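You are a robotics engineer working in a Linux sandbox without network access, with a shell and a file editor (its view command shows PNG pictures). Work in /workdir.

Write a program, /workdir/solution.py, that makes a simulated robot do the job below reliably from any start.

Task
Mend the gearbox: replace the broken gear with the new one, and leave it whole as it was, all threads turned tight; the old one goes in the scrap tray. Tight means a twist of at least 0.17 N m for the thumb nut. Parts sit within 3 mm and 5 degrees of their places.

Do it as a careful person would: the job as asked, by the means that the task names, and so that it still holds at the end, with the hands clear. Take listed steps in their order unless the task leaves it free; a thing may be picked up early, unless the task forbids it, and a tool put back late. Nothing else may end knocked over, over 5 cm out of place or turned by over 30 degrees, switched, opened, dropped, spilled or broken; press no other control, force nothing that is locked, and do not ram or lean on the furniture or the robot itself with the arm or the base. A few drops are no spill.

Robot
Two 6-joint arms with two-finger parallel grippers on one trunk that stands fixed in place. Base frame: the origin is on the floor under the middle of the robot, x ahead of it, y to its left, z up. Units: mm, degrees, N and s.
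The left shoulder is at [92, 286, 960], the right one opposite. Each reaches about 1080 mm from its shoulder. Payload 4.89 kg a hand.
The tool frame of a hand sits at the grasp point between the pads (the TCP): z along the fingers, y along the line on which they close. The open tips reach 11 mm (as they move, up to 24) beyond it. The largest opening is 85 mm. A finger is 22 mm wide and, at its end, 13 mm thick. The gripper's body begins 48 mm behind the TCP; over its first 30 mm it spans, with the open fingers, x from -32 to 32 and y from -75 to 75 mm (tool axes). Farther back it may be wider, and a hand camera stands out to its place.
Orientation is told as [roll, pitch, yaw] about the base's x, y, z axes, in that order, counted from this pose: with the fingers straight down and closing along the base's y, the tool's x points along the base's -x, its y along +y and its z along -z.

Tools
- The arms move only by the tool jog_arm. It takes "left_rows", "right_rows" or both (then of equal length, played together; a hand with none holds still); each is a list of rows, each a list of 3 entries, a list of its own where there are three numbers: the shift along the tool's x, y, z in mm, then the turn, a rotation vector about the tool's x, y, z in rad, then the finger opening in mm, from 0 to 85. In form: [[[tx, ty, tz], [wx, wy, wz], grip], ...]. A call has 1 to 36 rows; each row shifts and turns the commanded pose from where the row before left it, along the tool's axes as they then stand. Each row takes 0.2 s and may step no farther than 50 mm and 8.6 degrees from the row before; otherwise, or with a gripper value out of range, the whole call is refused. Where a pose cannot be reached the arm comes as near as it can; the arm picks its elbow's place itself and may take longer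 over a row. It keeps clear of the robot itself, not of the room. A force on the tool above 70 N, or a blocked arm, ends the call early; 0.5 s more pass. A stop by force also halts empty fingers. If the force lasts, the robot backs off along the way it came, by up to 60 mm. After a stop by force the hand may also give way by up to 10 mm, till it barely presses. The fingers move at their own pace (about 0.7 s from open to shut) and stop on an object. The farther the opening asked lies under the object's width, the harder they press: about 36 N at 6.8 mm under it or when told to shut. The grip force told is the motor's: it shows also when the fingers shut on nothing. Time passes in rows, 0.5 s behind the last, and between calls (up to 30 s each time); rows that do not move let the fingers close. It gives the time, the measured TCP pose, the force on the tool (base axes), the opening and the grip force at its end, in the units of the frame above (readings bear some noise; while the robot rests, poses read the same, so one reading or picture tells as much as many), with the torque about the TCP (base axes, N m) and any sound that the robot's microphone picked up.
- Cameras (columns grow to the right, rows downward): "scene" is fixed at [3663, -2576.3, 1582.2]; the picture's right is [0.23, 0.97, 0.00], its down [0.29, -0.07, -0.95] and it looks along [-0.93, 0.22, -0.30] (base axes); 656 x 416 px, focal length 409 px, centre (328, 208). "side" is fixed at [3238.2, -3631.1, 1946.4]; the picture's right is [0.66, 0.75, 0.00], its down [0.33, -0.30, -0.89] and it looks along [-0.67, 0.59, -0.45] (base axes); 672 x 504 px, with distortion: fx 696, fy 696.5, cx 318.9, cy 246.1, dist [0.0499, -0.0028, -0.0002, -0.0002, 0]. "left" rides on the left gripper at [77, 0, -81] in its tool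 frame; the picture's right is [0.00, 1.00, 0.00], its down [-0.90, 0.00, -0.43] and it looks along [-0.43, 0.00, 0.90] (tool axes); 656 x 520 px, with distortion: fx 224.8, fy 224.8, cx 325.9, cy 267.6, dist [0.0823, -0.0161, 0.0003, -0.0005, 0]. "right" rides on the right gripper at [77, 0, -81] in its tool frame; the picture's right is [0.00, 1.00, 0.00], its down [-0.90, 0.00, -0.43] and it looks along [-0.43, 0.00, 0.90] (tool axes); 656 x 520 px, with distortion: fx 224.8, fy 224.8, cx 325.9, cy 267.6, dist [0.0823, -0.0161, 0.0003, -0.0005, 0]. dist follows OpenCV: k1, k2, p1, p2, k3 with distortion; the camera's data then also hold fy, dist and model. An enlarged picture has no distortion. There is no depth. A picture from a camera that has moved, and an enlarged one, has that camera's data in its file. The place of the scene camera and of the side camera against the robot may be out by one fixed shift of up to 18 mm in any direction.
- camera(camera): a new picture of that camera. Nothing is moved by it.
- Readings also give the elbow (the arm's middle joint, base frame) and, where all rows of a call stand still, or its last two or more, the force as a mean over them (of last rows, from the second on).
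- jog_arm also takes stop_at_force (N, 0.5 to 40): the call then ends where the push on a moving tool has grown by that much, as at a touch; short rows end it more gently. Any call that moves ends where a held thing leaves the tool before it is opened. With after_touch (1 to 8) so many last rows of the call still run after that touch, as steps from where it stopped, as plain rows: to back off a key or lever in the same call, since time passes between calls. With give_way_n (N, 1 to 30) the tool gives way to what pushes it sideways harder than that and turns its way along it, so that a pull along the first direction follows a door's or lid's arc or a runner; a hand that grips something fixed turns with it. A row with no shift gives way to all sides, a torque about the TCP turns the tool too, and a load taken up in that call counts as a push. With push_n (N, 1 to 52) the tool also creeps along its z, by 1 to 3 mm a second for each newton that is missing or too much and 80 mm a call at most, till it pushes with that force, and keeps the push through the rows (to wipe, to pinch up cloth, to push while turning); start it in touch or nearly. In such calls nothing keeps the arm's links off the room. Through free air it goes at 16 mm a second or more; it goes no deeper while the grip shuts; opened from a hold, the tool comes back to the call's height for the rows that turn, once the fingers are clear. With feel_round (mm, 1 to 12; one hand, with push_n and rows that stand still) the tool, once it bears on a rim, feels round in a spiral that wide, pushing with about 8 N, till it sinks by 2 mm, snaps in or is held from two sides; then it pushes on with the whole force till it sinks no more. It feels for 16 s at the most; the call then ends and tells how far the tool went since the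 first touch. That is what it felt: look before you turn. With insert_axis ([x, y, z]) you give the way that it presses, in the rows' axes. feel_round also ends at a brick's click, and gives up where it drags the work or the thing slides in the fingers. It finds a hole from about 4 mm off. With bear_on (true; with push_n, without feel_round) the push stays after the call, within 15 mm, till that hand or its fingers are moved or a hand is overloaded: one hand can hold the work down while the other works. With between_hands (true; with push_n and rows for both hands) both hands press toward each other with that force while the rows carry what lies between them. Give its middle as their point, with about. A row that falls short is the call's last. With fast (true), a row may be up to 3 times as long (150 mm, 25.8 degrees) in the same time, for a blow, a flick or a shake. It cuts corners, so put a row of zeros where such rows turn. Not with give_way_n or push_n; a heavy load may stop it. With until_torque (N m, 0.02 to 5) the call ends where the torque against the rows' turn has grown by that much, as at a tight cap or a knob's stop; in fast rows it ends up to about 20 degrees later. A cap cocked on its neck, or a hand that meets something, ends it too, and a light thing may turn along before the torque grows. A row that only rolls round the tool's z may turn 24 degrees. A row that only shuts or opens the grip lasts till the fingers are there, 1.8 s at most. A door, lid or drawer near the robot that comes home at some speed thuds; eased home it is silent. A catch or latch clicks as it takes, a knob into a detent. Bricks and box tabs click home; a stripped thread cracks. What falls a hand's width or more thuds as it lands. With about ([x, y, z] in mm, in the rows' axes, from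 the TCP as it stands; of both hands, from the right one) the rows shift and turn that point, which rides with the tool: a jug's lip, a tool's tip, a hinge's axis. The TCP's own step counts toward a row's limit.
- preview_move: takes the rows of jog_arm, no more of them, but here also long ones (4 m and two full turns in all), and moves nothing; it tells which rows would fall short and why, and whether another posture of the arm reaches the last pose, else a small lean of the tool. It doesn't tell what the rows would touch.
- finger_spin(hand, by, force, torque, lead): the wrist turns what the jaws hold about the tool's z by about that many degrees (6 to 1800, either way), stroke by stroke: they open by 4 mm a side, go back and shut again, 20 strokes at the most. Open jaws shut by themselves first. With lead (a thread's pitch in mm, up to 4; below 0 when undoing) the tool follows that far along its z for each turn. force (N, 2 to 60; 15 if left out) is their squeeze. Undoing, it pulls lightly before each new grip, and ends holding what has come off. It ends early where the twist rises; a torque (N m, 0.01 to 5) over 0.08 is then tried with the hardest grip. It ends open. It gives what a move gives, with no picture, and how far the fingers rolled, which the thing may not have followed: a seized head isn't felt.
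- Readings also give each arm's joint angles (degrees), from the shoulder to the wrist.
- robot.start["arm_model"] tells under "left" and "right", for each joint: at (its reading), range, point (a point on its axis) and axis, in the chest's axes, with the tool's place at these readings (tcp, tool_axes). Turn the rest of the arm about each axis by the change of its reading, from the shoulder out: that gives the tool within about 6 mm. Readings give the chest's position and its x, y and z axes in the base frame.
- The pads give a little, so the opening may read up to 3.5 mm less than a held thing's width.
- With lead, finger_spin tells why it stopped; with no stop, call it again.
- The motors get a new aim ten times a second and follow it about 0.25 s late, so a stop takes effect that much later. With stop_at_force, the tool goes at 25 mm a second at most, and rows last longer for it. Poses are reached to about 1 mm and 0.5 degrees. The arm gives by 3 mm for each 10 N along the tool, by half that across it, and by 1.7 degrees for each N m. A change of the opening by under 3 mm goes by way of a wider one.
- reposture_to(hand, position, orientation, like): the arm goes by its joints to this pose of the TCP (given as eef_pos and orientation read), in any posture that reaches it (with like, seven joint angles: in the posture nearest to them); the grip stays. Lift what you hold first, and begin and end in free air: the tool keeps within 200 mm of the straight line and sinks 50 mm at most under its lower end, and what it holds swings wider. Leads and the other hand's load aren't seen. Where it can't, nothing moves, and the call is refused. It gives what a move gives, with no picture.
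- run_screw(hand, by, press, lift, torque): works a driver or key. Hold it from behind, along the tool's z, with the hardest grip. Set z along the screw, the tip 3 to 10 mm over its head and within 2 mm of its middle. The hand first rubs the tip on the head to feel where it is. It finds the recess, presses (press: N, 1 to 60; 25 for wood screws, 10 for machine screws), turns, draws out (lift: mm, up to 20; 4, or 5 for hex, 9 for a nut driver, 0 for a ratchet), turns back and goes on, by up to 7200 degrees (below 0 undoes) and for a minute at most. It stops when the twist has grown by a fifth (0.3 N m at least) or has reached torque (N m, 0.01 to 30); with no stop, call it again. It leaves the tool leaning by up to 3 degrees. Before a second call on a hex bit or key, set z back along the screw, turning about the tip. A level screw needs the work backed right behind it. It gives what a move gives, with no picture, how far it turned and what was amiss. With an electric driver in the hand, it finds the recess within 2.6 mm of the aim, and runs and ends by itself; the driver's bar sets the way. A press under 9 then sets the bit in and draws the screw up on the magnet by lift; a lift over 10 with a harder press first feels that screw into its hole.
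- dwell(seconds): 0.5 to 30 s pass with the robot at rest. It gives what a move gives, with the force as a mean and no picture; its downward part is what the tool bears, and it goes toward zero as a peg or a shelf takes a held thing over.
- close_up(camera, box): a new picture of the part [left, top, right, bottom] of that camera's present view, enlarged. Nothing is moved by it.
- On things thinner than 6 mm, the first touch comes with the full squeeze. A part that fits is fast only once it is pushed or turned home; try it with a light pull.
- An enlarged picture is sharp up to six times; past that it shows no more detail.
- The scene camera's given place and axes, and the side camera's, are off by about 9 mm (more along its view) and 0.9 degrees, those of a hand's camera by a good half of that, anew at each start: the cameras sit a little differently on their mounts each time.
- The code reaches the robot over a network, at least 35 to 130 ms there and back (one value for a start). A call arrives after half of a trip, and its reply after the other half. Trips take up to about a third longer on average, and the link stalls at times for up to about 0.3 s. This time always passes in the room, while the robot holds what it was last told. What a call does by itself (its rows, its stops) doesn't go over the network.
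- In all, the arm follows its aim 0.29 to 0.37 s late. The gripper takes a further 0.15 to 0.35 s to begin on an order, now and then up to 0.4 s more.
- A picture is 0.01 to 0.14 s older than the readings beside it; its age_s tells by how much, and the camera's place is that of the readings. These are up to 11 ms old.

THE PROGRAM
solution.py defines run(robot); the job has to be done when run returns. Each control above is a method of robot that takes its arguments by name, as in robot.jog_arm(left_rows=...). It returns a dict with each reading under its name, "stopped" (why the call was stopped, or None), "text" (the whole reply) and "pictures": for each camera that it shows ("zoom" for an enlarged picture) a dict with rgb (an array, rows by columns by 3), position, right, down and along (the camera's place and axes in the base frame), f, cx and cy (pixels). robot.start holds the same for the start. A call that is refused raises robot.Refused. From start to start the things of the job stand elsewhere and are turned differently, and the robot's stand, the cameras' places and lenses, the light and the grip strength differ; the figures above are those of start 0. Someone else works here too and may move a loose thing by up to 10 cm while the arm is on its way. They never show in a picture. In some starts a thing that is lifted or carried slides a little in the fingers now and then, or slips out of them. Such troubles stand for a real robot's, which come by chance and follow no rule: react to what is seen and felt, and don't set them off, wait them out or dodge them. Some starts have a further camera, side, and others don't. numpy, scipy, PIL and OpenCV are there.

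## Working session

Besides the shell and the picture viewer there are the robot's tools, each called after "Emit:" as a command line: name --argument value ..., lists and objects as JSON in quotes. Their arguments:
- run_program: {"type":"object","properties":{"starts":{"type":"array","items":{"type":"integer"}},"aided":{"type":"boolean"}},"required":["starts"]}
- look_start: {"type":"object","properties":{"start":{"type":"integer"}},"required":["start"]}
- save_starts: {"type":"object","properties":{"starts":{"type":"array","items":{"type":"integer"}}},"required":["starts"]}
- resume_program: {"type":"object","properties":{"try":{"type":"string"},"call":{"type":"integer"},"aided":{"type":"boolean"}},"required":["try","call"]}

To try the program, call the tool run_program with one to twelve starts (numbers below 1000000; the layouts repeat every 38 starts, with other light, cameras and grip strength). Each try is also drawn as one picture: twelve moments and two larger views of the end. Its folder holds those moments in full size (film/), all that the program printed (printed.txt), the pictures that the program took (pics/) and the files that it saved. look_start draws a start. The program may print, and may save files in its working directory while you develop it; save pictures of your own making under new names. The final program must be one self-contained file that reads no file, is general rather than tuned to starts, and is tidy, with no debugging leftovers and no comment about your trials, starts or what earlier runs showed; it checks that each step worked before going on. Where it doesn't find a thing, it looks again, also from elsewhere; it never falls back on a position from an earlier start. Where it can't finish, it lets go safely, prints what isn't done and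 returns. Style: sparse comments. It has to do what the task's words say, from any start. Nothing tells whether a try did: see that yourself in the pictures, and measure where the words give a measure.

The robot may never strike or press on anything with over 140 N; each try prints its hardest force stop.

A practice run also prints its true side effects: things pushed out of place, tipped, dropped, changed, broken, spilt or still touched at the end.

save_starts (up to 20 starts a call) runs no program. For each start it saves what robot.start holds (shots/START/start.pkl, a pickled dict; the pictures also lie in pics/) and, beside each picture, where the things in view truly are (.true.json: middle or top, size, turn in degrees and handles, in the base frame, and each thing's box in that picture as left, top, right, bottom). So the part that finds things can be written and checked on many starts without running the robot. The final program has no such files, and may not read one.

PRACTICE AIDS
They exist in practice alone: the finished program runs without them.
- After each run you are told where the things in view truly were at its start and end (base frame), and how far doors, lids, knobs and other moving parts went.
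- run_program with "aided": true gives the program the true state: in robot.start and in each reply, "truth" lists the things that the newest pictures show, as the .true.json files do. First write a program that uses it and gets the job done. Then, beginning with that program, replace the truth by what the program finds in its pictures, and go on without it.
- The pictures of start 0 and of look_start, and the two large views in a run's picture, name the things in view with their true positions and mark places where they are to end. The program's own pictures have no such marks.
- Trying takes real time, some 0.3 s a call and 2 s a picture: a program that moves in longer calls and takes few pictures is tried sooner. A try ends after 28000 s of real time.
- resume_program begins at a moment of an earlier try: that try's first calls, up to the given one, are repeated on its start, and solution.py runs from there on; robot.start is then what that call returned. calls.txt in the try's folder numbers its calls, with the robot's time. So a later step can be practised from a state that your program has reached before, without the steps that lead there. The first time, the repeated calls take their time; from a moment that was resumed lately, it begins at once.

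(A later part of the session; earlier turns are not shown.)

```bash
cd /workdir && cat src/d_hand.py src/z_dev.py
```

```text
# ---- The hands. A hand's frame is its tool frame turned upright: z toward the wrist, the camera toward -x.

FLIP = np.diag([-1.0, 1.0, -1.0])
FINGER_TIP = 23.5


def frame_of(stance):
    """A stance is x, y, z, the turn about the vertical, and the wrist's lean toward x and y."""
    return Frame(stance[:3], turn([-stance[5], stance[4], 0]) @ turn(UP * stance[3]))


class Hand:
    def __init__(self, robot, side):
        self.robot, self.side = robot, side
        self.sign = 1 if side == "left" else -1
        self.shoulder = np.array([60.0, 420.0 * self.sign, 960.0])
        self.home = Frame([450, 330 * self.sign, 1100])
        self.grip, self.part, self.held = 85.0, None, None
        self.read(robot.start)
        self.aim = self.stance(self.frame)
        self.lens = Lens()
        self.first = View(robot.start["pictures"][side], self.lens)
        self.mount = self.frame.inverse() @ self.first.given

    def read(self, reply):
        self.frame = Frame(reply[self.side + "_eef_pos"],
                           Rotation.from_euler("xyz", reply[self.side + "_orientation"], degrees=True).as_matrix())
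        self.width = reply[self.side + "_gripper_width"]
        self.force = np.array(reply[self.side + "_ft_force"])

    def arm(self, frame):
        """The heading of the arm's plane, the forearm's end, and the reach left over, for a pose of the hand."""
        wrist = frame([0, 0, 242]) - self.shoulder
        heading = bearing(wrist) + self.sign * math.degrees(math.asin(min(134 / np.hypot(*wrist[:2]), 1)))
        normal = turn(UP * heading)[:, 1]
        end = wrist + 100 * unit(np.cross(frame.R[:, 2], normal)) + 134 * self.sign * normal
        return heading, end + self.shoulder, min(817 - np.linalg.norm(end), np.hypot(*end[:2]) - 200)

    def spare(self, frame):
        return self.arm(frame)[2]

    def stance(self, frame):
        lean = frame.tilt * unit(frame.R[:2, 2])
        yaw, heading = bearing(turn([lean[1], -lean[0], 0]) @ frame.R[:, 0]), self.arm(frame)[0]
        return np.r_[frame.p, heading + wrap(yaw - heading), lean]

    def twist(self, frame):
        return abs(self.stance(frame)[3] - self.arm(frame)[0])

    def leaning(self, frame, angle, about):
        """The pose tipped toward the shoulder about a point."""
        pivot = Frame(about, turn(angle * np.cross(UP, unit((self.shoulder - about) * (1, 1, 0)))))
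        return pivot @ Frame(frame.p - about, frame.R)

    def within_reach(self, frame, about=None):
        for angle in range(0, 60, 2):
            tipped = self.leaning(frame, angle, frame.p if about is None else about)
            if self.spare(tipped) > 3:
                break
        return tipped

    def body(self, frame, opening=None, load=False):
        """Points on the underside of the hand and the forearm; also of the fingers, if their opening is given."""
        points = [(x, side * (opening / 2 + y), z) for x in (-11, 11) for side in (-1, 1)
                  for y, z in ((0, -FINGER_TIP), (13, -FINGER_TIP), (30, 5), (42, 28)) if opening]
        points += [(x, y, 48) for x in (-32, 0, 32) for y in range(-75, 76, 25)]
        points += [(x, y, 58) for x in (-55, -80, -105) for y in (-28, 0, 28)]
        points = np.vstack([points, lifted(ring(52, 12), 110)])
        if load and self.part:
            points = np.vstack([points, self.held(self.part.footprint)])
        end = self.arm(frame)[1]
        forearm = [end + (self.shoulder + 350 * UP - end) * part + lifted(ring(35, 6), -40) for part in (0, 0.1, 0.2)]
        return np.vstack([frame(points), *forearm])

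    def rows(self, goal, step, count=None):
        change = goal - self.aim
        angle = abs(change[3]) + np.linalg.norm(change[4:])
        count = count or max(1, math.ceil(np.linalg.norm(change[:3]) / step), math.ceil(angle / 8.2))
        rows, at = [], frame_of(self.aim)
        for k in range(1, count + 1):
            # The robot takes shifts to a tenth of a millimetre, so each row makes up for the rounding of the last.
            rest = at.inverse() @ frame_of(self.aim + change * k / count)
            shift, rotation = rest.p.round(1), Rotation.from_matrix(rest.R).as_rotvec().round(4)
            at = at.nudged(np.r_[shift, np.degrees(rotation)])
            rows.append([(FLIP @ shift).tolist(), (FLIP @ rotation).tolist(), self.grip])
        self.aim = goal.copy()
        return rows

    def still(self, count):
        return [[[0, 0, 0], [0, 0, 0], self.grip]] * count

    def follow(self, reply, rebased=False):
        """Takes in a reply; notices a part that has left the fingers."""
        self.read(reply)
        measured, aim = self.stance(self.frame), frame_of(self.aim)
        if rebased or reply["stopped"] or np.linalg.norm(self.frame.p - aim.p) > 4 or np.abs(measured - self.aim)[3:].max() > 2:
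            self.aim = measured
        if self.part:
            self.part.frame = self.frame @ self.held
            if self.width < self.part.width - 5 or "left the tool" in (reply["stopped"] or ""):
                part, self.part = self.part, None
                part.place = None
                raise Mishap(f"the {part.name} slipped out of the fingers")
        return reply["stopped"]

    def play(self, rows, rebased=False, **options):
        for first in range(0, len(rows), 36):
            reply = self.robot.jog_arm(**{self.side + "_rows": rows[first:first + 36]}, **options)
            if first + 36 < len(rows) and not reply["stopped"]:
                continue
            return self.follow(reply, rebased)

    def move(self, *frames, settle=0, step=None):
        rows = []
        for frame in frames:
            goal = self.stance(frame)
            if np.abs(goal - self.aim).max() > 0.05:
                rows += (self.still(1) if rows else []) + self.rows(goal, step or (28 if self.part else 45))
        stopped = self.play(rows + self.still(settle))
        if stopped:
            raise Mishap(f"the {self.side} arm was stopped: {stopped}")

    def feel(self, frame, force, step=4.0):
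        """Goes slowly toward a pose; tells whether it touched something first."""
        return bool(self.play(self.rows(self.stance(frame), step), stop_at_force=force))

    def press(self):
        self.play(self.still(10), True, push_n=8, give_way_n=1)

    def wiggle(self):
        middle = self.aim.copy()
        self.play(sum((self.rows(middle + (0, 0, 0, yaw, 0, 0), 1, 7) for yaw in (7, -7, 14, -14, 0)), []), True, push_n=4)

    def feel_round(self):
        self.play(self.still(6), True, push_n=8, feel_round=3)

    def rise(self, height, settle=0):
        self.move(self.within_reach(frame_of(self.aim).raised(height)), settle=settle, step=10)

    def set_grip(self, opening):
        self.grip = float(opening)
        self.play(self.still(2))

    def travel(self, bench, goal, opening=None, settle=0):
        """Goes to a pose: up as far as need be, across, and down."""
        start = frame_of(self.aim)
        self.grip = self.grip if opening is None else float(opening)
        for z in np.arange(min(start.p[2], goal.p[2]), bench.z + 380, 12):
            corners = [self.within_reach(f.raised(z - f.p[2])) if z > f.p[2] else f for f in (start, goal)]
            a, b = map(self.stance, corners)
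            count = 2 + int(apart(a, b) / 15 + abs(a[3] - b[3]) / 10)
            if all(bench.headroom(self.body(frame_of(s), max(self.grip, self.width), True)).min() > 12 for s in np.linspace(a, b, count)):
                break
        self.move(*corners, goal, settle=settle)

    def spin(self, by, **options):
        reply = self.robot.finger_spin(hand=self.side, by=by, lead=math.copysign(PITCH, by), **options)
        return self.follow(reply, True) or ""

    def viewpoint(self, target, distance, yaw=0, lean=0):
        """A pose from which the camera looks at a point; yaw counts from the line from the shoulder."""
        frame = Frame(target, bearing(target - self.shoulder) + yaw)
        frame = frame.nudged(np.r_[-self.mount(distance * unit(np.array([0, -0.12, 1]))), 0, 0, 0])
        return self.within_reach(self.leaning(frame, lean, target), target)

    def seen(self, picture, at_load=False):
        view = View(picture, self.lens)
        view.hand = view.given @ self.mount.inverse()
        half, local = self.width / 2, view.hand.inverse()
        blockers = [(0, side * (half + y), 11.8, y + 0.5, low, high) for side in (-1, 1)
                    for y, low, high in ((8, -FINGER_TIP - 0.5, -10), (12, -10, 12), (24, 12, 48))] + [(0, 0, 34, 75, 46, 60)]
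        if self.part and not at_load:
            rim = self.held(self.part.footprint)
            blockers.append((*self.held.p[:2], *(np.ptp(rim[:, :2], axis=0) / 2 + 4), rim[:, 2].min() - 2, rim[:, 2].max() + 15))
        view.veil = lambda points: hidden(local(points), local(view.camera.p), blockers)
        return view

    def look(self):
        return self.seen(self.robot.camera(camera=self.side)["pictures"][self.side])

    def close_up(self, points, at_load=False):
        present = copy.copy(self.first)
        present.given = self.frame @ self.mount
        pixels = present.project(points)
        low, high = pixels.min(0) - 6, pixels.max(0) + 6
        half = np.minimum(np.maximum((high - low) / 2, present.size / 12), present.size / 2)
        middle = np.clip((low + high) / 2, half, present.size - half)
        box = [int(v) for v in (*(middle - half), *(middle + half))]
        return self.seen(self.robot.close_up(camera=self.side, box=box)["pictures"]["zoom"], at_load)


import pickle, time, traceback
np.set_printoptions(suppress=True, precision=2, linewidth=200)
LOG = []
DEV = dict(calls=0, shown=0, t=0.0, robot=None)


def note(*a):
    line = f"[{DEV['calls']}] " + " ".join(f"{x:.2f}" if isinstance(x, (float, np.floating)) else str(x) for x in a)
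    with open("log.txt", "a") as f:
        f.write(line + "\n")


def show(view, shape, frame, m):
    im = view.rgb[..., ::-1].copy()
    for pts, col in ((view.project(frame(m.points)), (0, 255, 0)), (m.pixels[m.weight > 0.3], (0, 0, 255))):
        for u in pts:
            if np.all(np.abs(u) < 5000):
                cv2.circle(im, tuple(np.round(u * 8).astype(int)), 6, col, -1, cv2.LINE_AA, 3)
    im = im[::-1, ::-1].copy()
    cv2.putText(im, f"{m.share(frame):.2f}", (5, im.shape[0] - 8), 0, 0.7, (0, 255, 255), 2)
    DEV["shown"] += 1
    if shape is not GEARBOX or m.share(frame) < 0.6:
        cv2.imwrite(f"fit_{DEV['calls']:03d}_{DEV['shown']:03d}.jpg", im)


def dump_map(job, views):
    b = job.bench
    im = cv2.applyColorMap((b.heights[0] * 0.85).astype(np.uint8), cv2.COLORMAP_JET)
    im[b.bare] = 255
    im[~b.top] = 60
    cv2.imwrite("map.png", cv2.resize(im[::-1, ::-1], None, fx=2, fy=2, interpolation=cv2.INTER_NEAREST))
    ims = [cv2.resize((v.rgb[..., ::-1] * (1 - 0.5 * m[..., None] * np.array([1, 0, 1]))).astype(np.uint8)[::-1, ::-1], (328, 260)) for v, m in zip(views, b.masks)]
    cv2.imwrite("masks.jpg", np.vstack([np.hstack(ims[:4]), np.hstack(ims[-4:])]))
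    del b.masks


def checkpoint(job, k):
    note("=== STEP", k)
    hands = [dict((a, b) for a, b in h.__dict__.items() if a not in ("robot", "first")) for h in job.hands]
    firsts = [dict(rgb=h.first.rgb, position=h.first.given.p, right=h.first.given.R[:, 0], down=h.first.given.R[:, 1], along=h.first.given.R[:, 2],
                   f=h.first.f[0], fy=h.first.f[1], cx=h.first.centre[0] + .5, cy=h.first.centre[1] + .5, dist=h.first.dist) for h in job.hands]
    state = dict(job=dict((a, b) for a, b in job.__dict__.items() if a not in ("robot", "hands")), hands=hands, firsts=firsts, calls=DEV["calls"], k=k)
    with open(f"state{k}.pkl", "wb") as f:
        Saver(f).dump(state)


class Saver(pickle.Pickler):
    def persistent_id(self, o):
        if isinstance(o, type) and globals().get(o.__name__) is o and o.__name__ in ("Frame", "Lens", "Part", "Bench"):
            return o.__name__
        for n in ("NUT", "COVER", "GEAR", "TRAY"):
            if o is globals()[n]:
                return n


class Loader(pickle.Unpickler):
    def persistent_load(self, n):
        return globals()[n]


def restore(robot, data):
    import io
    state = Loader(io.BytesIO(data)).load()
    job = Job.__new__(Job)
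    job.__dict__.update(state["job"]); job.robot = robot; job.hands = []
    for d, pic in zip(state["hands"], state["firsts"]):
        h = Hand.__new__(Hand); h.__dict__.update(d); h.robot = robot; h.first = View(pic, h.lens); job.hands.append(h)
    DEV["calls"] = state["calls"]
    return job, state["k"]


class Recorder:
    def __init__(self, robot):
        self.__dict__["inner"] = robot

    def __getattr__(self, name):
        f = getattr(self.inner, name)
        if name in ("start", "Refused"):
            return f

        def call(**k):
            DEV["calls"] += 1
            o = f(**k)
            sides = [s for s in ("left", "right") if s + "_rows" in k or k.get("hand") == s]
            opt = {a: (len(b) if a.endswith("_rows") else b) for a, b in k.items()}
            txt = " ".join(f"{s[0]} {o[s + '_eef_pos']} {o[s + '_orientation']} F{o[s + '_ft_force']} M{o[s + '_moment']} w{o[s + '_gripper_width']} g{o[s + '_grip_force']}" for s in sides)
            extra = [l for l in o["text"].split("\n") if not l.startswith(("left_", "right_", "time_s", "chest", "left joints", "right joints"))] if sides else ""
            note("   ", o.get("time_s", ""), name, opt, txt, extra or "")
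            if name in ("camera", "close_up") and o.get("truth") and DEV["calls"] > 30:
              try:
                T = o["truth"]; T = T.get("things", T) if isinstance(T, dict) else T
                with open("truth.txt", "a") as out:
                    out.write(f"[{DEV['calls']}] " + "; ".join(f"{t['name']} {t.get('centre')} {t.get('yaw')} {t.get('tilt')}" for t in T if t["name"] in ("thumb nut", "gear cover", "new gear", "broken gear", "scrap tray")) + "\n")
              except Exception as e:
                note("truth?", str(o["truth"])[:300])
            return o
        return call


_run = run


def run(robot):
    try:
        _run(Recorder(robot))
    except Exception:
        print(traceback.format_exc()[-150:])
        note(traceback.format_exc())
```

```bash
cd /workdir && cat src/e_job.py
```

```text
# ---- The job

class Job:
    def __init__(self, robot):
        self.robot = robot
        self.hands = [Hand(robot, "left"), Hand(robot, "right")]

    def move_both(self, *frames):
        goals = [hand.stance(frame) for hand, frame in zip(self.hands, frames)]
        count = max(len(copy.copy(hand).rows(goal, 45)) for hand, goal in zip(self.hands, goals))
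        reply = self.robot.jog_arm(**{hand.side + "_rows": hand.rows(goal, 45, count) + hand.still(2)
                                      for hand, goal in zip(self.hands, goals)})
        for hand in self.hands:
            hand.follow(reply)

    def survey(self):
        views = []
        for x, y, z, yaw, lean in ((600, 230, 1120, 0, 20), (600, 300, 1150, -25, 25), (520, 170, 1150, 20, 30)):
            self.move_both(*(frame_of([x, y * hand.sign, z, yaw * hand.sign, -lean, 0]) for hand in self.hands))
            for hand in self.hands:
                views.append(hand.look())
                if len(views) <= 2:
                    views[-1].balance()
            box = find_gearbox(views)
            if box:
                break
        else:
            raise Mishap("the gearbox is not in sight")
        close_ups = []
        for hand in sorted(self.hands, key=lambda h: -apart(h.shoulder, box.p)):
            poses = [hand.viewpoint(box(KNOB) + shift * unit(np.cross(UP, box.p - hand.shoulder)), *view)
                     for shift, *view in ((0, 220, 0, 35), (0, 200, 70), (70, 280, 0), (-70, 210, 0), (0, 200, -70))]
            self.move_both(*(poses[0].raised(60) if h is hand else h.home for h in self.hands))
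            for k, pose in enumerate(poses):
                hand.move(pose, settle=5)
                close_ups.append(hand.close_up(box(BOX_CORNERS)))
                if k in (1, 2, 4):
                    views.append(hand.look())
            hand.rise(60)
        self.box, agreeing = calibrate(close_ups, box)
        note("box", self.box.p, self.box.yaw, len(agreeing), [h.lens.error for h in self.hands])  # dev
        self.bench = Bench(self.box, views)
        dump_map(self, views)  # dev
        self.nuts = [Part("thumb nut", "nut", self.box @ Frame([x, 0, NUT_SEAT])) for x in (-STUD, STUD)]
        self.cover = Part("cover", "cover", self.box.raised(COVER_SEAT))
        self.old = Part("broken gear", "gear", self.box.raised(GEAR_SEAT))
        self.old.likeness = 0.35
        self.new = Part("new gear", "gear", self.box.raised(GEAR_SEAT), None)
        self.tray = Part("scrap tray", "tray", self.box, None)
        self.parts = [*self.nuts, self.cover, self.old, self.new, self.tray]
        for part in (self.tray, self.new):
            spots = np.array([spot for view in views for spot in self.sightings(view, part)]).reshape(-1, 3)
            near = apart(spots[:, None], spots) < 20
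            if near.sum(1).max(initial=0) >= 2:
                part.frame, part.place = Frame(np.median(spots[near[near.sum(1).argmax()]], 0)), "bench"
            note(part.name, part.place, part.frame.p, len(spots), near.sum(1).max(initial=0))  # dev
        if self.new.place:
            self.bench.forget(self.new.frame.p, 40)

    # ---- Looking for things

    def sightings(self, view, part):
        """Places on the bench where a patch of the part's colour and size lies, the nearest to its last place first."""
        gearbox = [self.box(np.vstack([lifted(oblong(half_x + 2, half_y + 2) + (x, y), z) for z in (low, high + 2)]))
                   for x, y, half_x, half_y, low, high in BOX_SOLIDS]
        others = [p.frame.p for p in self.parts if p is not part and p.kind == part.kind and p.place in ("bench", "tray")]
        spots = []
        for pixel, area in blobs(view, part.colour, gearbox):
            spot = view.at_height(pixel, self.bench.z + part.middle) - part.middle * UP
            if (part.area[0] < area * view.pixel_area(spot) < part.area[1] and self.bench.top[self.bench.cells(spot)]
                    and not view.veil(spot[None])[0] and all(apart(spot, other) > 15 for other in others)):
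                spots.append(spot)
        return sorted(spots, key=lambda spot: apart(spot, part.frame.p))

    def locate(self, hand, part, guess):
        """Takes a close look at a place on the bench; notes the part's pose if it lies there."""
        radius = np.linalg.norm(part.footprint, axis=1).max()
        view = hand.close_up(guess + np.vstack([lifted(ring(radius + 15, 12), z) for z in (0, 25)]))
        for spot in sorted(self.sightings(view, part), key=lambda spot: apart(spot, guess))[:2] + [guess] * (part is self.tray):
            slack = 12 if part is self.tray else 2.5
            frame, share = fit(view, part.shape, Frame(spot, part.frame.yaw), [slack, slack, 0, 0, 0, part.period / 3])
            note("locate", part.name, frame.p, frame.yaw, "blob", spot - frame.p, "was", part.frame.p - frame.p, share)  # dev
            if share > part.likeness:
                part.frame, part.place = frame, "bench"
                return True
        return False

    def find(self, part):
        """Looks for a loose part from above, first around its last place, then all over the bench."""
        part.place, last = None, np.r_[part.frame.p[:2], self.bench.z]
        grid = [np.array([x, y, self.bench.z]) for x in (550, 750, 950) for y in (-350, -120, 120, 350)]
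        grid = sorted((p for p in grid if self.bench.top[self.bench.cells(p)]), key=lambda p: apart(p, last))
        for target, yaw in [(last, 0), (last, 70), (last, -70), *((p, 0) for p in grid)]:
            hand = self.use(min(self.hands, key=lambda h: apart(h.shoulder, target)))
            hand.travel(self.bench, hand.viewpoint(target, 430, yaw), 85, settle=4)
            if any(self.locate(hand, part, spot) for spot in self.sightings(hand.look(), part)[:4]):
                return
        raise Mishap(f"the {part.name} is not in sight")

    def inspect(self, hand):
        """Measures how the part sits in the fingers."""
        part = hand.part
        view = hand.close_up(part.surroundings(hand.frame @ hand.held, 8), at_load=True)
        frame, share = fit(view, part.shape, view.hand @ hand.held, [2.5, 0.6, 2.5, 1, 4, min(part.period / 3, 5)], view.hand.R)
        held = view.hand.inverse() @ frame
        note("inspect", part.name, held.p, Rotation.from_matrix(held.R @ hand.held.R.T).as_rotvec(degrees=True), "was", hand.held.p, share)  # dev
        if share > part.likeness:
            hand.held = held
        return share > part.likeness

    # ---- Handling

    def use(self, hand):
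        for other in self.hands:
            if other is not hand and np.linalg.norm(other.frame.p - other.home.p) > 10:
                other.travel(self.bench, other.home)
        return hand

    def refresh(self, but=None):
        self.bench.furnish([part for part in self.parts if part.place == "bench" and part is not but])

    def cost(self, hand, frame, opening=None):
        """How unfit a pose is: out of reach, near to things, or with the wrist near its stop."""
        if hand.spare(frame) < 3 or hand.twist(frame) > 173:
            return math.inf
        return self.bench.risk(hand.body(frame, opening)) + hand.twist(frame) / 20

    def grasps(self, hand, part, frame):
        """The ways to hold a part that lies at a pose: upright if the arm reaches, else leaning."""
        if part.kind == "cover":
            upright = [frame @ Frame(part.grip_height * UP, yaw) for yaw in (-90, 90)]
        else:
            upright = [Frame(frame.p + part.grip_height * UP, self.box.yaw + yaw) for yaw in range(0, 360, 15)]
        if hand.spare(upright[0].raised(12)) > 3 or part.place == "box":
            return upright
        inward = unit((hand.shoulder - frame.p) * (1, 1, 0))
        for angle in range(8, 50, 3):
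            corner = frame.p + (part.grip_height - FINGER_TIP) * UP + 11 * max(0, 1 - angle / 35) * inward
            leaning = [hand.leaning(Frame(corner, bearing(inward) + yaw) @ Frame([x, 0, FINGER_TIP]), angle, corner)
                       for yaw, x in ((0, -11), (180, 11))]
            if hand.spare(leaning[0].raised(45)) > 8:
                return leaning
        return []

    def plan_grasp(self, part, hands):
        """The best hand and pose for taking a part, with a liking for the given hands."""
        self.refresh(part)
        options = [(self.cost(hand, grasp, part.place != "box" and part.width + 16) + 40 * grasp.tilt + 300 * (hand not in hands)
                    - min(hand.spare(grasp), 30), hand, grasp)
                   for hand in self.hands for grasp in self.grasps(hand, part, part.frame)]
        cost, hand, grasp = min(options, key=lambda option: option[0], default=(math.inf, None, None))
        if cost == math.inf:
            raise Mishap(f"the {part.name} is out of reach")
        note("grasp", part.name, hand.side, hand.stance(grasp), cost, hand.spare(grasp))  # dev
        return self.use(hand), grasp

    def reach_round(self, hand, part, grasp):
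        hand.move(hand.within_reach(grasp.raised(14)), settle=1)
        if hand.feel(grasp, 8, 3):
            part.place = part.place if part.place == "box" else None
            raise Mishap(f"the fingers met something at the {part.name}")

    def shut_on(self, hand, part):
        hand.set_grip(0)
        if abs(hand.width - part.width) > 3:
            hand.set_grip(part.width + 14)
            part.place = None
            raise Mishap(f"the fingers missed the {part.name}")
        hand.part, hand.held, part.place = part, hand.frame.inverse() @ part.frame, "hand"
        hand.held.p[1] = 0

    def let_go(self, hand, place):
        part, hand.part = hand.part, None
        part.frame, part.place = hand.frame @ hand.held, place
        hand.set_grip(part.width + 14)

    def holder(self, part):
        return next(hand for hand in self.hands if hand.part is part)

    def pick(self, part, hands):
        """Takes a part from the bench, after a last look from just above it."""
        for _ in range(5):
            if part.place is None:
                self.find(part)
            hand, grasp = self.plan_grasp(part, hands)
            planned = part.frame
            hand.travel(self.bench, hand.within_reach(grasp.raised(48)), part.width + 16, settle=4)
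            if not self.locate(hand, part, planned.p):
                part.place = None
                continue
            swing = wrap(part.frame.yaw - planned.yaw, 180) if part.kind == "cover" else 0
            if apart(part.frame.p, planned.p) < 10 and abs(swing) < 8:
                grasp = Frame(part.frame.p, swing) @ Frame(grasp.p - planned.p, grasp.R)
                self.reach_round(hand, part, grasp)
                self.shut_on(hand, part)
                hand.move(hand.within_reach(grasp.raised(25)), step=10)
                return
        raise Mishap(f"the {part.name} could not be taken")

    def spots(self, part, hands):
        """Bare places for a part that all the given hands reach upright, each with the effort it takes, the best first."""
        bench = self.bench
        points = bench.points[::3, ::3][bench.room[::3, ::3] > 25]
        points = points[np.all([np.abs(apart(points, hand.shoulder) - 640) < 245 for hand in hands], 0)]
        spots = []
        for yaw in (0, 90, -90) if part.kind == "cover" else (0,):
            rim = bench.cells(points[:, None] + Frame([0, 0, 0], part.seat.yaw + yaw)(part.footprint))
            room, edge = bench.room[rim].min(1), bench.edge[rim].min(1)
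            effort = (apart(points, part.seat.p) + 0.3 * apart(points, hands[0].shoulder) + abs(yaw) / 3
                      + 4 * np.clip(40 - room, 0, 40) + 1.5 * np.clip(100 - edge, 0, 100))
            spots += [(effort[k], Frame(points[k], part.seat.yaw + yaw)) for k in np.flatnonzero(room >= 10)]
        return sorted(spots, key=lambda spot: spot[0])

    def parking(self, hand, hands):
        """A pose for the hand that sets its part down, leaving room for the cover if that is still to come."""
        part, others = hand.part, [p for p in self.parts if p.place == "bench"]
        self.bench.furnish(others)
        if self.cover.place == "box":
            for _, spot in self.spots(self.cover, self.seat_hands(self.cover)[:1])[:1]:
                self.bench.furnish(others + [Part("room", "cover", spot)])
        options = [(effort + self.cost(hand, pose, part.width + 16), pose)
                   for effort, spot in self.spots(part, [hand, *hands])[:40]
                   for yaw in range(0, 360, 360 if part.kind == "cover" else 30)
                   for pose in [spot @ Frame([0, 0, 0], yaw) @ hand.held.inverse()]]
        cost, pose = min(options, key=lambda option: option[0], default=(math.inf, None))
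        if cost == math.inf:
            raise Mishap(f"there is no room for the {part.name}")
        note("parking", part.name, hand.stance(pose), cost)  # dev
        return pose

    def set_down(self, hand, pose):
        """Lowers the held part till it touches; tells whether it did so at about that pose."""
        hand.move(hand.within_reach(pose.raised(9)))
        return hand.feel(pose.raised(-7), 3, 1.5) and hand.frame.p[2] < pose.p[2] + 7

    def park(self, part, hands=()):
        hand = self.use(self.holder(part))
        for _ in range(6):
            pose = self.parking(hand, hands)
            patch = (pose @ hand.held)(np.vstack([part.footprint, part.footprint + 10 * unit(part.footprint)]))
            hand.travel(self.bench, hand.within_reach(pose.raised(75)), settle=3)
            self.inspect(hand)
            if not self.bench.confirm_bare(hand.look(), patch):
                note("spot is taken")  # dev
                continue
            if self.set_down(hand, pose):
                self.let_go(hand, "bench")
                part.frame = Frame([*part.frame.p[:2], self.bench.z], part.frame.yaw)
                return hand.rise(35)
            self.bench.bare[self.bench.cells(patch)] = False
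            hand.rise(40)
        raise Mishap(f"the {part.name} could not be set down")

    def seat_hands(self, part):
        """The hands that can work at the part's seat: those with reach to spare, else the better one."""
        spare = [hand.spare(part.seat.raised(part.grip_height + 20)) for hand in self.hands]
        return [hand for hand, reach in zip(self.hands, spare) if reach >= min(max(spare), 15)]

    def fetch(self, part):
        """Gets a part squarely into a hand that reaches its seat, by way of the bench if need be."""
        hands = self.seat_hands(part)
        for _ in range(4):
            if part.place == "box":
                self.lift_off(part)
            elif part.place != "hand":
                self.pick(part, hands)
            hand = self.holder(part)
            if hand in hands and hand.held.tilt < 4:
                return hand
            self.park(part, hands[:1])
        raise Mishap(f"no square grip on the {part.name}")

    def insert(self, hand, seats, entry):
        """Lowers the held part over its pin or studs, from entry mm above one of the seats."""
        part = hand.part
        options = [(self.cost(hand, pose) + 30 * abs(pose.R[:, 1] @ self.box.R[:, 0]) * (part.kind == "gear"), k)
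                   for k, pose in enumerate(seat @ hand.held.inverse() for seat in seats)]
        seat = seats[min(options)[1]]
        hand.travel(self.bench, hand.within_reach((seat @ hand.held.inverse()).raised(entry + 14)), settle=4)
        for _ in range(3):
            if not self.inspect(hand) or hand.held.tilt > 5:
                break
            pose = seat @ hand.held.inverse()
            hand.move(pose.raised(entry + 4), step=3, settle=2)
            hand.aim[:3] = hand.frame.p
            hand.feel(pose.raised(-2.5), 8, 1.0)
            for coax in (hand.press, *[hand.wiggle] * (part.kind == "gear"), hand.feel_round, None):
                note("inserted", part.name, part.frame.p[2] - seat.p[2], hand.frame.p - pose.p, hand.force)  # dev
                if part.frame.p[2] < seat.p[2] + 1.5:
                    return
                if coax:
                    coax()
            hand.move(hand.within_reach(pose.raised(entry + 14)), step=5, settle=3)
        self.park(part)
        raise Mishap(f"the {part.name} does not go in as it is held")

    def in_seat(self, hand, part):
        """Draws the open hand back and looks whether a part sits in its place."""
        hand.rise(50, settle=4)
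        for yaw in (None, 60, -60):
            if yaw:
                hand.travel(self.bench, hand.viewpoint(part.seat.p, 170, yaw), settle=4)
            view = hand.close_up(part.surroundings(part.seat, 12))
            frame, share = fit(view, part.shape, Frame(part.seat.p, part.frame.yaw), [0.4, 0.4, 3, 2, 2, min(part.period / 3, 10)])
            note("seat", part.name, frame.p - part.seat.p, frame.tilt, wrap(frame.yaw - part.seat.yaw, part.period), share)  # dev
            if share > 0.5 and abs(frame.p[2] - part.seat.p[2]) < 2.5 and frame.tilt < 4:
                return True
        return False

    # ---- The steps

    def lift_off(self, part):
        hand, grasp = self.plan_grasp(part, self.seat_hands(part))
        if part.kind == "gear":
            grasp = min((part.seat @ Frame(part.grip_height * UP, yaw) for yaw in (0, 180)), key=hand.twist)
        hand.travel(self.bench, hand.within_reach(grasp.raised(35)), part.width + 14)
        self.reach_round(hand, part, grasp)
        if part.kind == "nut":
            for _ in range(8):
                if "come off" in hand.spin(-1800, force=20):
                    break
            else:
                raise Mishap("the thumb nut does not come off")
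            part.frame = Frame(hand.frame.p - part.grip_height * UP, hand.frame.yaw)
        self.shut_on(hand, part)
        here = frame_of(hand.aim)
        if hand.feel(here.raised(8 if part.kind == "nut" else 18), 20, 4):
            self.let_go(hand, "box")
            raise Mishap(f"the {part.name} is stuck")
        hand.rise(12)

    def take_off(self, part):
        if part.place is None:
            self.find(part)
        if part.place == "box":
            self.lift_off(part)
        if part.place == "hand":
            self.park(part)

    def tray_poses(self, hand):
        """Poses that bring the held gear to the middle of the tray's floor, leaning as far as the reach asks."""
        floor = self.tray.frame.p + 4 * UP
        poses = []
        for yaw in range(0, 360, 30):
            pose = hand.within_reach((Frame(floor, yaw) @ hand.held.inverse()).raised(70), floor + 70 * UP).raised(-70)
            poses.append(pose.raised(floor[2] - (pose @ hand.held)(hand.part.footprint)[:, 2].min()))
        return sorted((p for p in poses if p.tilt < 36), key=lambda p: self.cost(hand, p))

    def scrap(self, part):
        if self.tray.place is None and part.place != "hand":
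            self.find(self.tray)
        nearest = [min(self.hands, key=lambda h: apart(h.shoulder, self.tray.frame.p))]
        if part.place == "box":
            self.lift_off(part)
        elif part.place != "hand":
            self.pick(part, nearest)
        if self.tray.place is None or not self.tray_poses(self.holder(part)):
            self.park(part, nearest)
            self.pick(part, nearest)
        hand = self.holder(part)
        for _ in range(4):
            poses, planned = self.tray_poses(hand), self.tray.frame.p
            if not poses:
                break
            hand.travel(self.bench, poses[0].raised(70), settle=3)
            if not (self.locate(hand, self.tray, planned)
                    or any(self.locate(hand, self.tray, spot) for spot in self.sightings(hand.look(), self.tray)[:2])):
                self.tray.place = None
                self.park(part)
                break
            if apart(self.tray.frame.p, planned) < 12:
                pose = Frame(poses[0].p + self.tray.frame.p - planned, poses[0].R)
                hand.move(pose.raised(40))
                if not self.set_down(hand, pose):
                    break
                self.let_go(hand, "tray")
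                return hand.rise(60)
        raise Mishap("the broken gear did not get into the tray")

    def mesh(self, hand):
        """The turn at which the new gear's teeth fall between those of both small gears."""
        hand.travel(self.bench, hand.viewpoint(self.box([0, 0, PIN_TOP]), 190), settle=4)
        view = hand.close_up(self.box(lifted(oblong(62, 28), PIN_TOP - 8)))
        phases = []
        for x in (-PINION, PINION):
            gap_inward = self.box @ Frame([x, 0, GEAR_SEAT], PINION_TOOTH / 2)
            frame, share = fit(view, SMALL_GEAR, gap_inward, [0.4, 0.4, 0.5, 0, 0, PINION_TOOTH / 3])
            note("pinion", frame.p - gap_inward.p, wrap(frame.yaw - gap_inward.yaw, PINION_TOOTH), share)  # dev
            if share > 0.4:
                phases.append(np.exp(-2j * np.pi * (frame.yaw - gap_inward.yaw) / PINION_TOOTH))
        return self.box.yaw + np.angle(sum(phases)) / (2 * np.pi) * TOOTH

    def put_in(self, part, seats, top):
        hand = self.fetch(part)
        self.insert(hand, seats, self.box.p[2] + top - seats[0].p[2])
        self.let_go(hand, "box")
        if not self.in_seat(hand, part):
            raise Mishap(f"the {part.name} does not sit right")

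    def fit_gear(self, part):
        if part.place not in ("hand", "box"):
            part.seat = Frame(part.seat.p, self.mesh(self.use(self.seat_hands(part)[0])))
        self.put_in(part, [part.seat @ Frame([0, 0, 0], k * TOOTH) for k in range(14)], PIN_TOP)

    def fit_cover(self, part):
        self.put_in(part, [part.seat], STUD_TOP)

    def screw_on(self, part):
        hand = self.fetch(part)
        self.insert(hand, [Frame(part.seat.p + THREAD * UP, yaw) for yaw in range(0, 360, 30)], STUD_TOP)
        self.let_go(hand, "box")
        hand.move(Frame(part.seat.p + (THREAD + part.grip_height) * UP, hand.frame.yaw), settle=2)
        for torque in (TIGHT,) * 4 + (0.8 * TIGHT,) * 2:
            stopped = hand.spin(1800, force=15, torque=torque)
            if "rose to the torque" in stopped:
                break
        if not self.in_seat(hand, part) or "rose to the torque" not in stopped:
            raise Mishap("the thumb nut is not tight on the cover")

    def recover(self):
        for hand in self.hands:
            if hand.frame.p[2] < self.bench.z + 200:
                if not hand.part:
                    hand.set_grip(max(hand.grip, 30))
                hand.rise(35)

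    def steps(self):
        return [*((self.take_off, part) for part in (*self.nuts, self.cover)), (self.scrap, self.old),
                (self.fit_gear, self.new), (self.fit_cover, self.cover), *((self.screw_on, nut) for nut in self.nuts)]

    def work(self, first=0):
        for k, (step, part) in enumerate(self.steps()):
            if k < first: continue  # dev
            checkpoint(self, k)  # dev
            for _ in range(5):
                try:
                    step(part)
                    break
                except Mishap as mishap:
                    print(mishap)
                    note("MISHAP", mishap)  # dev
                    self.recover()
            else:
                return
        self.use(None)


def run(robot):
    job = Job(robot)
    job.survey()
    job.work()
```

```bash
cd /workdir && cat x3.py; echo ----; cat lg.py; echo ----; cat mont.py; echo; ls runs/016_start5 | head -20; ls runs/016_start5 | wc -l; cat runs/016_start5/printed.txt | cut -c1-400 | head -60
```

```text
def _run(robot):
    job = Job(robot); L, R = job.hands
    job.move_both(Frame([550, 250, 950]), frame_of([550, -250, 1000, 0, 0, -80]))
    out = []
    for yaw, lean, grip in ((0, 0, 24), (90, 0, 24), (0, 0, 60)):
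        L.grip = grip
        L.move(frame_of([600, 150, 900, yaw, 0, lean]), settle=6)
        R.move(frame_of([620, -120, 1010, 0, 0, -80]), settle=4)
        v = R.close_up(L.frame(np.array([[x, y, z] for x in (-130, 130) for y in (-100, 100) for z in (-30, 300)])))
        im = cv2.resize(v.rgb[..., ::-1], None, fx=2, fy=2, interpolation=cv2.INTER_CUBIC)
        im = (255 * (im / 255.) ** 0.6).astype(np.uint8)
        for a in range(-120, 121, 20):
            for z in range(-20, 301, 20):
                u = v.project(L.frame([a, 0, z] if yaw == 0 else [0, a, z])) * 2 + 0.5
                cv2.circle(im, tuple(np.round(u).astype(int)), 3 if a == 0 or z % 100 == 0 else 2, (0, 255, 0) if a == 0 or z % 100 == 0 else (0, 0, 255), -1)
        cv2.imwrite(f'hand{len(out)}.png', im); out.append(1)
----
import sys,re
run=sys.argv[1]; lo=int(sys.argv[2]) if len(sys.argv)>2 else 0; hi=int(sys.argv[3]) if len(sys.argv)>3 else 10**9
mode=sys.argv[4] if len(sys.argv)>4 else 'n'
for l in open(f'runs/{run}/log.txt'):
    m=re.match(r'\[(\d+)\]',l); k=int(m.group(1)) if m else lo
    if not lo<=k<=hi: continue
    call=l.split(']',1)[-1].startswith('    ')
    if call and ('close_up' in l or ' camera ' in l): continue
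    if call and mode=='n' and not ('finger_spin' in l or "['" in l): continue
    l=re.sub(r'\s+',' ',l).replace("'",'').replace('_rows','').replace('jog_arm ','').replace('stop_at_force','saf')
    if mode!='f': l=re.sub(r' M\[[^\]]*\]','',l)
    print(l[:420])
----
import sys,cv2,numpy as np
def mont(files,out,cols=3,scale=1.0,labels=None):
    import os
    if os.path.exists(out): os.remove(out)
    files=[f for f in files if not isinstance(f,str) or os.path.exists(f)]
    ims=[]
    for i,f in enumerate(files):
        im=cv2.imread(f) if isinstance(f,str) else f.copy()
        if scale!=1: im=cv2.resize(im,None,fx=scale,fy=scale,interpolation=cv2.INTER_AREA if scale<1 else cv2.INTER_CUBIC)
        t=labels[i] if labels else (f[-28:] if isinstance(f,str) else str(i))
        cv2.putText(im,t,(4,14),0,0.5,(0,255,255),1)
        ims.append(im)
    h=max(i.shape[0] for i in ims); w=max(i.shape[1] for i in ims)
    rows=-(-len(ims)//cols)
    M=np.zeros((rows*h,cols*w,3),np.uint8)
    for k,im in enumerate(ims): M[k//cols*h:k//cols*h+im.shape[0],k%cols*w:k%cols*w+im.shape[1]]=im
    cv2.imwrite(out,M)
if __name__=='__main__':
    mont(sys.argv[4:],sys.argv[1],int(sys.argv[2]),float(sys.argv[3]))

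calls.txt
film
film.png
fit_045_021.jpg
fit_070_022.jpg
fit_082_023.jpg
fit_090_024.jpg
fit_103_025.jpg
fit_110_026.jpg
fit_110_027.jpg
fit_113_028.jpg
fit_119_029.jpg
fit_124_030.jpg
fit_127_031.jpg
fit_133_032.jpg
fit_138_033.jpg
fit_140_034.jpg
fit_148_035.jpg
fit_150_036.jpg
fit_156_037.jpg
44
the thumb nut slipped out of the fingers
the thumb nut slipped out of the fingers
the thumb nut is not tight on the cover
the thumb nut is not tight on the cover
the thumb nut does not go in as it is held
the thumb nut is not tight on the cover
```

```bash
cd /workdir && for r in runs/016_start*; do echo "== $r"; grep -h "MISHAP" $r/log.txt | cut -c1-160; done; cat shots/5/pics/*left*.true.json | head -c 2500; ls shots/5 shots/5/pics
```

```text
== runs/016_start0
[100] MISHAP the fingers missed the new gear
== runs/016_start1
[74] MISHAP the cover slipped out of the fingers
== runs/016_start10
== runs/016_start11
== runs/016_start12
== runs/016_start15
== runs/016_start2
[44] MISHAP the thumb nut slipped out of the fingers
== runs/016_start3
== runs/016_start4
== runs/016_start5
[61] MISHAP the thumb nut slipped out of the fingers
[145] MISHAP the thumb nut slipped out of the fingers
[171] MISHAP the thumb nut is not tight on the cover
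[199] MISHAP the thumb nut is not tight on the cover
[217] MISHAP the thumb nut does not go in as it is held
[242] MISHAP the thumb nut is not tight on the cover
== runs/016_start8
== runs/016_start9
{"time_s": 0.0, "things": [{"name": "small gear", "centre": [790.0, 36.0, 842.0], "size": [35.0, 34.0, 15.0], "yaw": -72.0, "tilt": 0, "foot_top_z": [835.0, 850.0], "box": [144, 304, 171, 324]}, {"name": "small gear", "centre": [790.0, -37.0, 842.0], "size": [35.0, 34.0, 15.0], "yaw": -72.0, "tilt": 0, "foot_top_z": [835.0, 850.0], "box": [95, 305, 122, 325]}, {"name": "new gear", "centre": [686.0, -95.0, 747.0], "size": [47.0, 46.0, 15.0], "yaw": 174.0, "tilt": 0, "foot_top_z": [740.0, 755.0], "box": [78, 221, 113, 248]}, {"name": "gear cover", "centre": [790.0, 0.0, 860.0], "size": [160.0, 48.0, 18.0], "yaw": -90.0, "tilt": 0, "foot_top_z": [851.0, 869.0], "box": [61, 307, 185, 336]}, {"name": "thumb nut", "centre": [790.0, 68.0, 862.0], "size": [25.0, 25.0, 13.0], "yaw": -90.0, "tilt": 0, "foot_top_z": [855.0, 868.0], "box": [157, 316, 179, 333]}, {"name": "thumb nut", "centre": [790.0, -68.0, 862.0], "size": [25.0, 25.0, 13.0], "yaw": -90.0, "tilt": 0, "foot_top_z": [855.0, 868.0], "box": [57, 318, 84, 336]}, {"name": "broken gear", "centre": [790.0, 0.0, 842.0], "size": [47.0, 46.0, 15.0], "yaw": -90.0, "tilt": 0, "foot_top_z": [835.0, 850.0], "box": [115, 302, 150, 328]}, {"name": "scrap", "top": [938.0, 224.0, 744.0], "size": [114.0, 94.0], "yaw": -91.0}, {"name": "scrap tray", "centre": [938.0, 224.0, 754.0], "size": [120.0, 100.0, 28.0], "yaw": -91.0, "tilt": 0, "foot_top_z": [740.0, 768.0], "box": [259, 322, 316, 364]}]}shots/5:
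pics
start.pkl

shots/5/pics:
000_left.json
000_left.png
000_left.true.json
000_right.json
000_right.png
000_right.true.json
000_scene.json
000_scene.png
000_scene.true.json
000_side.json
000_side.png
000_side.true.json
```

```bash
cd /workdir && ls runs/016_start4/pics | head -50 | tr '\n' ' '; python lg.py 016_start4 30 200 n | cut -c1-220 | head -80
```

```text
000_left.json 000_left.png 000_right.json 000_right.png 000_scene.json 000_scene.png 000_side.json 000_side.png 002_left.json 002_left.png 003_right.json 003_right.png 007_zoom.json 007_zoom.png 010_zoom.json 010_zoom.png 011_left.json 011_left.png 013_zoom.json 013_zoom.png 014_left.json 014_left.png 017_zoom.json 017_zoom.png 019_zoom.json 019_zoom.png 020_left.json 020_left.png 026_zoom.json 026_zoom.png 028_zoom.json 028_zoom.png 029_right.json 029_right.png 032_zoom.json 032_zoom.png 033_right.json 033_right.png 035_zoom.json 035_zoom.png 038_zoom.json 038_zoom.png 039_right.json 039_right.png 057_zoom.json 057_zoom.png 058_left.json 058_left.png 078_zoom.json 078_zoom.png [33] box [839.7 -50.66 739.55] -90.16 9 [array([ 4.38, 5.45, -1.46, 0.08, -0.17, -0.04]), array([-3.31, 1.83, -9.24, -0.02, -0.19, 0.51])] 
[33] scrap tray bench [904.08 179.98 739.55] 7 6 
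[33] new gear bench [ 843.63 -197.3 739.55] 12 5 
[33] === STEP 0 
[33] grasp thumb nut left [839.88 17.34 881.05 -15.16 0. 0. ] -29.83 32.46 
[38] 137.30 finger_spin {hand: left, by: -1800, lead: -1.0, force: 20} l [840.3, 17.6, 883.8] [0.6, 0.4, 134.2] F[-1.1, -0.2, -0.1] w37.1 g0.1 [fingers rolled: -870.0, strokes: 6] 
[39] 200.10 finger_spin {hand: left, by: -1800, lead: -1.0, force: 20} l [840.0, 17.6, 886.7] [0.0, 0.4, 134.1] F[0.5, 0.2, -0.6] w36.1 g0.0 [fingers rolled: -720.0, strokes: 5] 
[40] 259.70 finger_spin {hand: left, by: -1800, lead: -1.0, force: 20} l [839.8, 18.0, 894.5] [-0.5, -0.1, 133.9] F[-0.6, 0.2, 0.4] w24.2 g37.8 [fingers rolled: -720.0, strokes: 5, stopped: it has come off its thread and
[43] parking thumb nut [745.12 90.2 766.04 -30.16 0.16 0.48] 350.58 
[45] inspect thumb nut [ -2.02 -0.15 -27.05] [ 0.38 -0.12 -15.87] was [ -0.05 0. -26.5 ] 0.92 
[50] === STEP 1 
[50] grasp thumb nut right [ 839.51 -118.66 881.05 14.84 0. 0. ] -29.85 73.98 
[55] 354.20 finger_spin {hand: right, by: -1800, lead: -1.0, force: 20} r [839.9, -118.3, 882.9] [0.1, 0.9, 164.2] F[-0.4, 0.6, -0.4] w36.1 g0.0 [fingers rolled: -870.0, strokes: 6] 
[56] 416.90 finger_spin {hand: right, by: -1800, lead: -1.0, force: 20} r [839.6, -118.5, 884.7] [-0.3, 1.0, 164.3] F[0.2, 0.2, 0.8] w37.0 g0.1 [fingers rolled: -720.0, strokes: 5] 
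[57] 477.00 finger_spin {hand: right, by: -1800, lead: -1.0, force: 20} r [839.7, -118.8, 891.0] [-0.4, 0.5, 164.4] F[0.1, -0.2, 0.7] w24.4 g37.5 [fingers rolled: -720.0, strokes: 5, stopped: it has come off its thread a
[60] parking thumb nut [ 759.91 -194.84 766.04 29.84 0.23 0.6 ] 338.14 
[62] inspect thumb nut [ -0.21 0.16 -25.6 ] [ -0.2 0.93 -13.8 ] was [ 0.23 0. -26.5 ] 0.94 
[67] === STEP 2 
[67] grasp cover right [839.7 -50.66 879.55 -0.16 0. 0. ] -29.17 47.57 
[73] parking cover [730.31 -60.05 768.7 -0.2 -0.1 -0.1 ] 396.68 
[75] inspect cover [ 0.15 0.16 -29.58] [-0.11 -0.05 -0.16] was [ -0.36 0. -29.15] 0.99 
[80] === STEP 3 
[80] grasp broken gear right [839.7 -50.66 865.35 14.84 0. 0. ] -29.92 50.42 
[88] locate scrap tray [903.18 176.18 739.55] -81.78 blob [-12.79 15.76 0. ] was [0.91 3.8 0. ] 0.72 
[93] === STEP 4 
[95] pinion [ 0.04 0.28 -0.06] 0.01 0.92 
[95] pinion [-0.05 0.18 -0.08] 0.01 0.98 
[95] grasp new gear right [ 843.63 -197.3 770.75 104.84 0. 0. ] 22.46 111.46 
[97] locate new gear [ 845.62 -198.72 739.55] 10.03 blob [ 0.42 -1.66 0. ] was [-1.99 1.41 0. ] 0.99 
[103] inspect new gear [ 0.72 0.13 -31.54] [ 0.08 -0.15 0.02] was [ 0.15 0. -31.35] 0.93 
[105] inserted new gear 0.12 [0.32 0.16 0.09] [-0.5 -0.5 5. ] 
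[108] seat new gear [ 0.1 -0.61 0.9 ] 0.45 0.03 0.99 
[108] === STEP 5 
[108] grasp cover right [731.25 -60.14 768.55 -0.32 0. 0. ] -29.08 165.29 
[110] locate cover [730.69 -60.1 739.55] -90.25 blob [2.24 0.07 0. ] was [ 0.56 -0.04 0. ] 1.00 
[116] inspect cover [ -0.35 0.2 -29.61] [-0.13 -0.05 -0.16] was [ -0.91 0. -28.95] 0.99 
[118] inserted cover -0.26 [-0.17 0.03 -0.26] [1.9 0.5 2.8] 
[121] seat cover [-0.35 -0.21 -0.38] 0.08 -0.08 1.00 
[121] === STEP 6 
[121] grasp thumb nut left [742.56 90.88 766.05 -15.16 0. 0. ] -29.98 169.39 
[124] locate thumb nut [742.68 90.08 739.55] -46.15 blob [-0.15 0.54 0. ] was [-0.11 0.8 0. ] 0.94 
[130] inspect thumb nut [ -0.28 -0.18 -25.25] [ 0.52 -1.08 0.18] was [ -0.27 0. -25.65] 0.90 
[135] inserted thumb nut 5.73 [-3.67 -0.06 5.72] [ 0. -0.3 0.7] 
[136] inserted thumb nut 5.62 [-3.67 -0.16 5.62] [-2.1 1.3 9.1] 
[137] 662.20 {left: 6, push_n: 8, feel_round: 3} l [840.0, 18.1, 886.6] [-0.9, 1.5, -29.1] F[-0.9, 0.0, 1.4] w24.5 g37.9 [the left tool went since the first touch: [2.9, 0.8, -5.1], stopped in row 6 (left hand): it sank 
[137] inserted thumb nut 0.53 [-0.87 0.64 0.52] [-0.9 0. 1.4] 
[140] 730.10 finger_spin {hand: left, by: 1800, lead: 1.0, force: 15, torque: 0.34} l [839.8, 17.2, 883.6] [-0.4, 0.2, -168.8] F[-0.3, -0.4, -0.6] w37.5 g0.0 [fingers rolled: 1040.0, strokes: 7] 
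[141] 792.00 finger_spin {hand: left, by: 1800, lead: 1.0, force: 15, torque: 0.34} l [839.2, 17.7, 881.4] [0.6, 0.4, -168.9] F[0.1, -0.3, 0.2] w37.5 g0.0 [fingers rolled: 900.0, strokes: 6] 
[142] 828.00 finger_spin {hand: left, by: 1800, lead: 1.0, force: 15, torque: 0.34} l [839.9, 17.7, 881.1] [-0.2, -0.6, -22.7] F[-0.2, -0.5, -1.1] w36.9 g0.0 [fingers rolled: 256.0, strokes: 4, stopped: the twist at the 
[144] seat thumb nut [-1.01 0.3 1.07] 0.35 6.15 0.97 
[144] === STEP 7 
[144] grasp thumb nut right [ 760.12 -195.09 766.05 29.84 0. 0. ] -28.58 192.11 
[147] locate thumb nut [ 759.86 -195.2 739.55] 16.72 blob [-0.07 0.09 0. ] was [0.26 0.11 0. ] 0.91 
[153] inspect thumb nut [ 1.62 0.19 -26.01] [ 0.85 -1.37 0.69] was [ 1.31 0. -26.05] 0.96 
[158] inserted thumb nut 5.01 [-2.83 -1.15 5. ] [ 0.9 -0.1 1.7] 
[159] inserted thumb nut 4.82 [-2.73 -1.15 4.8 ] [-1.2 -0.2 9.1] 
[160] 889.90 {right: 6, push_n: 8, feel_round: 3} r [838.3, -118.6, 886.8] [-0.4, 0.8, 12.6] F[0.6, -0.5, 2.0] w24.1 g37.5 [the right tool went since the first touch: [2.4, 1.1, -4.9], stopped in row 6 (right hand): it s
[160] inserted thumb nut -0.08 [-0.33 0.05 -0.1 ] [ 0.6 -0.5 2. ] 
[163] 957.20 finger_spin {hand: right, by: 1800, lead: 1.0, force: 15, torque: 0.34} r [839.5, -118.3, 885.0] [0.8, 0.0, -137.7] F[0.0, -0.1, -0.8] w37.0 g0.2 [fingers rolled: 1050.0, strokes: 7] 
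[164] 1020.40 finger_spin {hand: right, by: 1800, lead: 1.0, force: 15, torque: 0.34} r [840.6, -117.6, 882.5] [0.3, -0.3, -138.2] F[0.4, 0.1, -0.1] w37.0 g0.0 [fingers rolled: 900.0, strokes: 6] 
[165] 1055.70 finger_spin {hand: right, by: 1800, lead: 1.0, force: 15, torque: 0.34} r [839.8, -118.2, 882.5] [-0.6, -0.2, 40.7] F[-0.2, -0.1, 0.2] w36.7 g0.1 [fingers rolled: 230.0, strokes: 4, stopped: the twist at th
[167] seat thumb nut [-0.32 -0.34 1.11] 0.69 -2.82 0.90 
```

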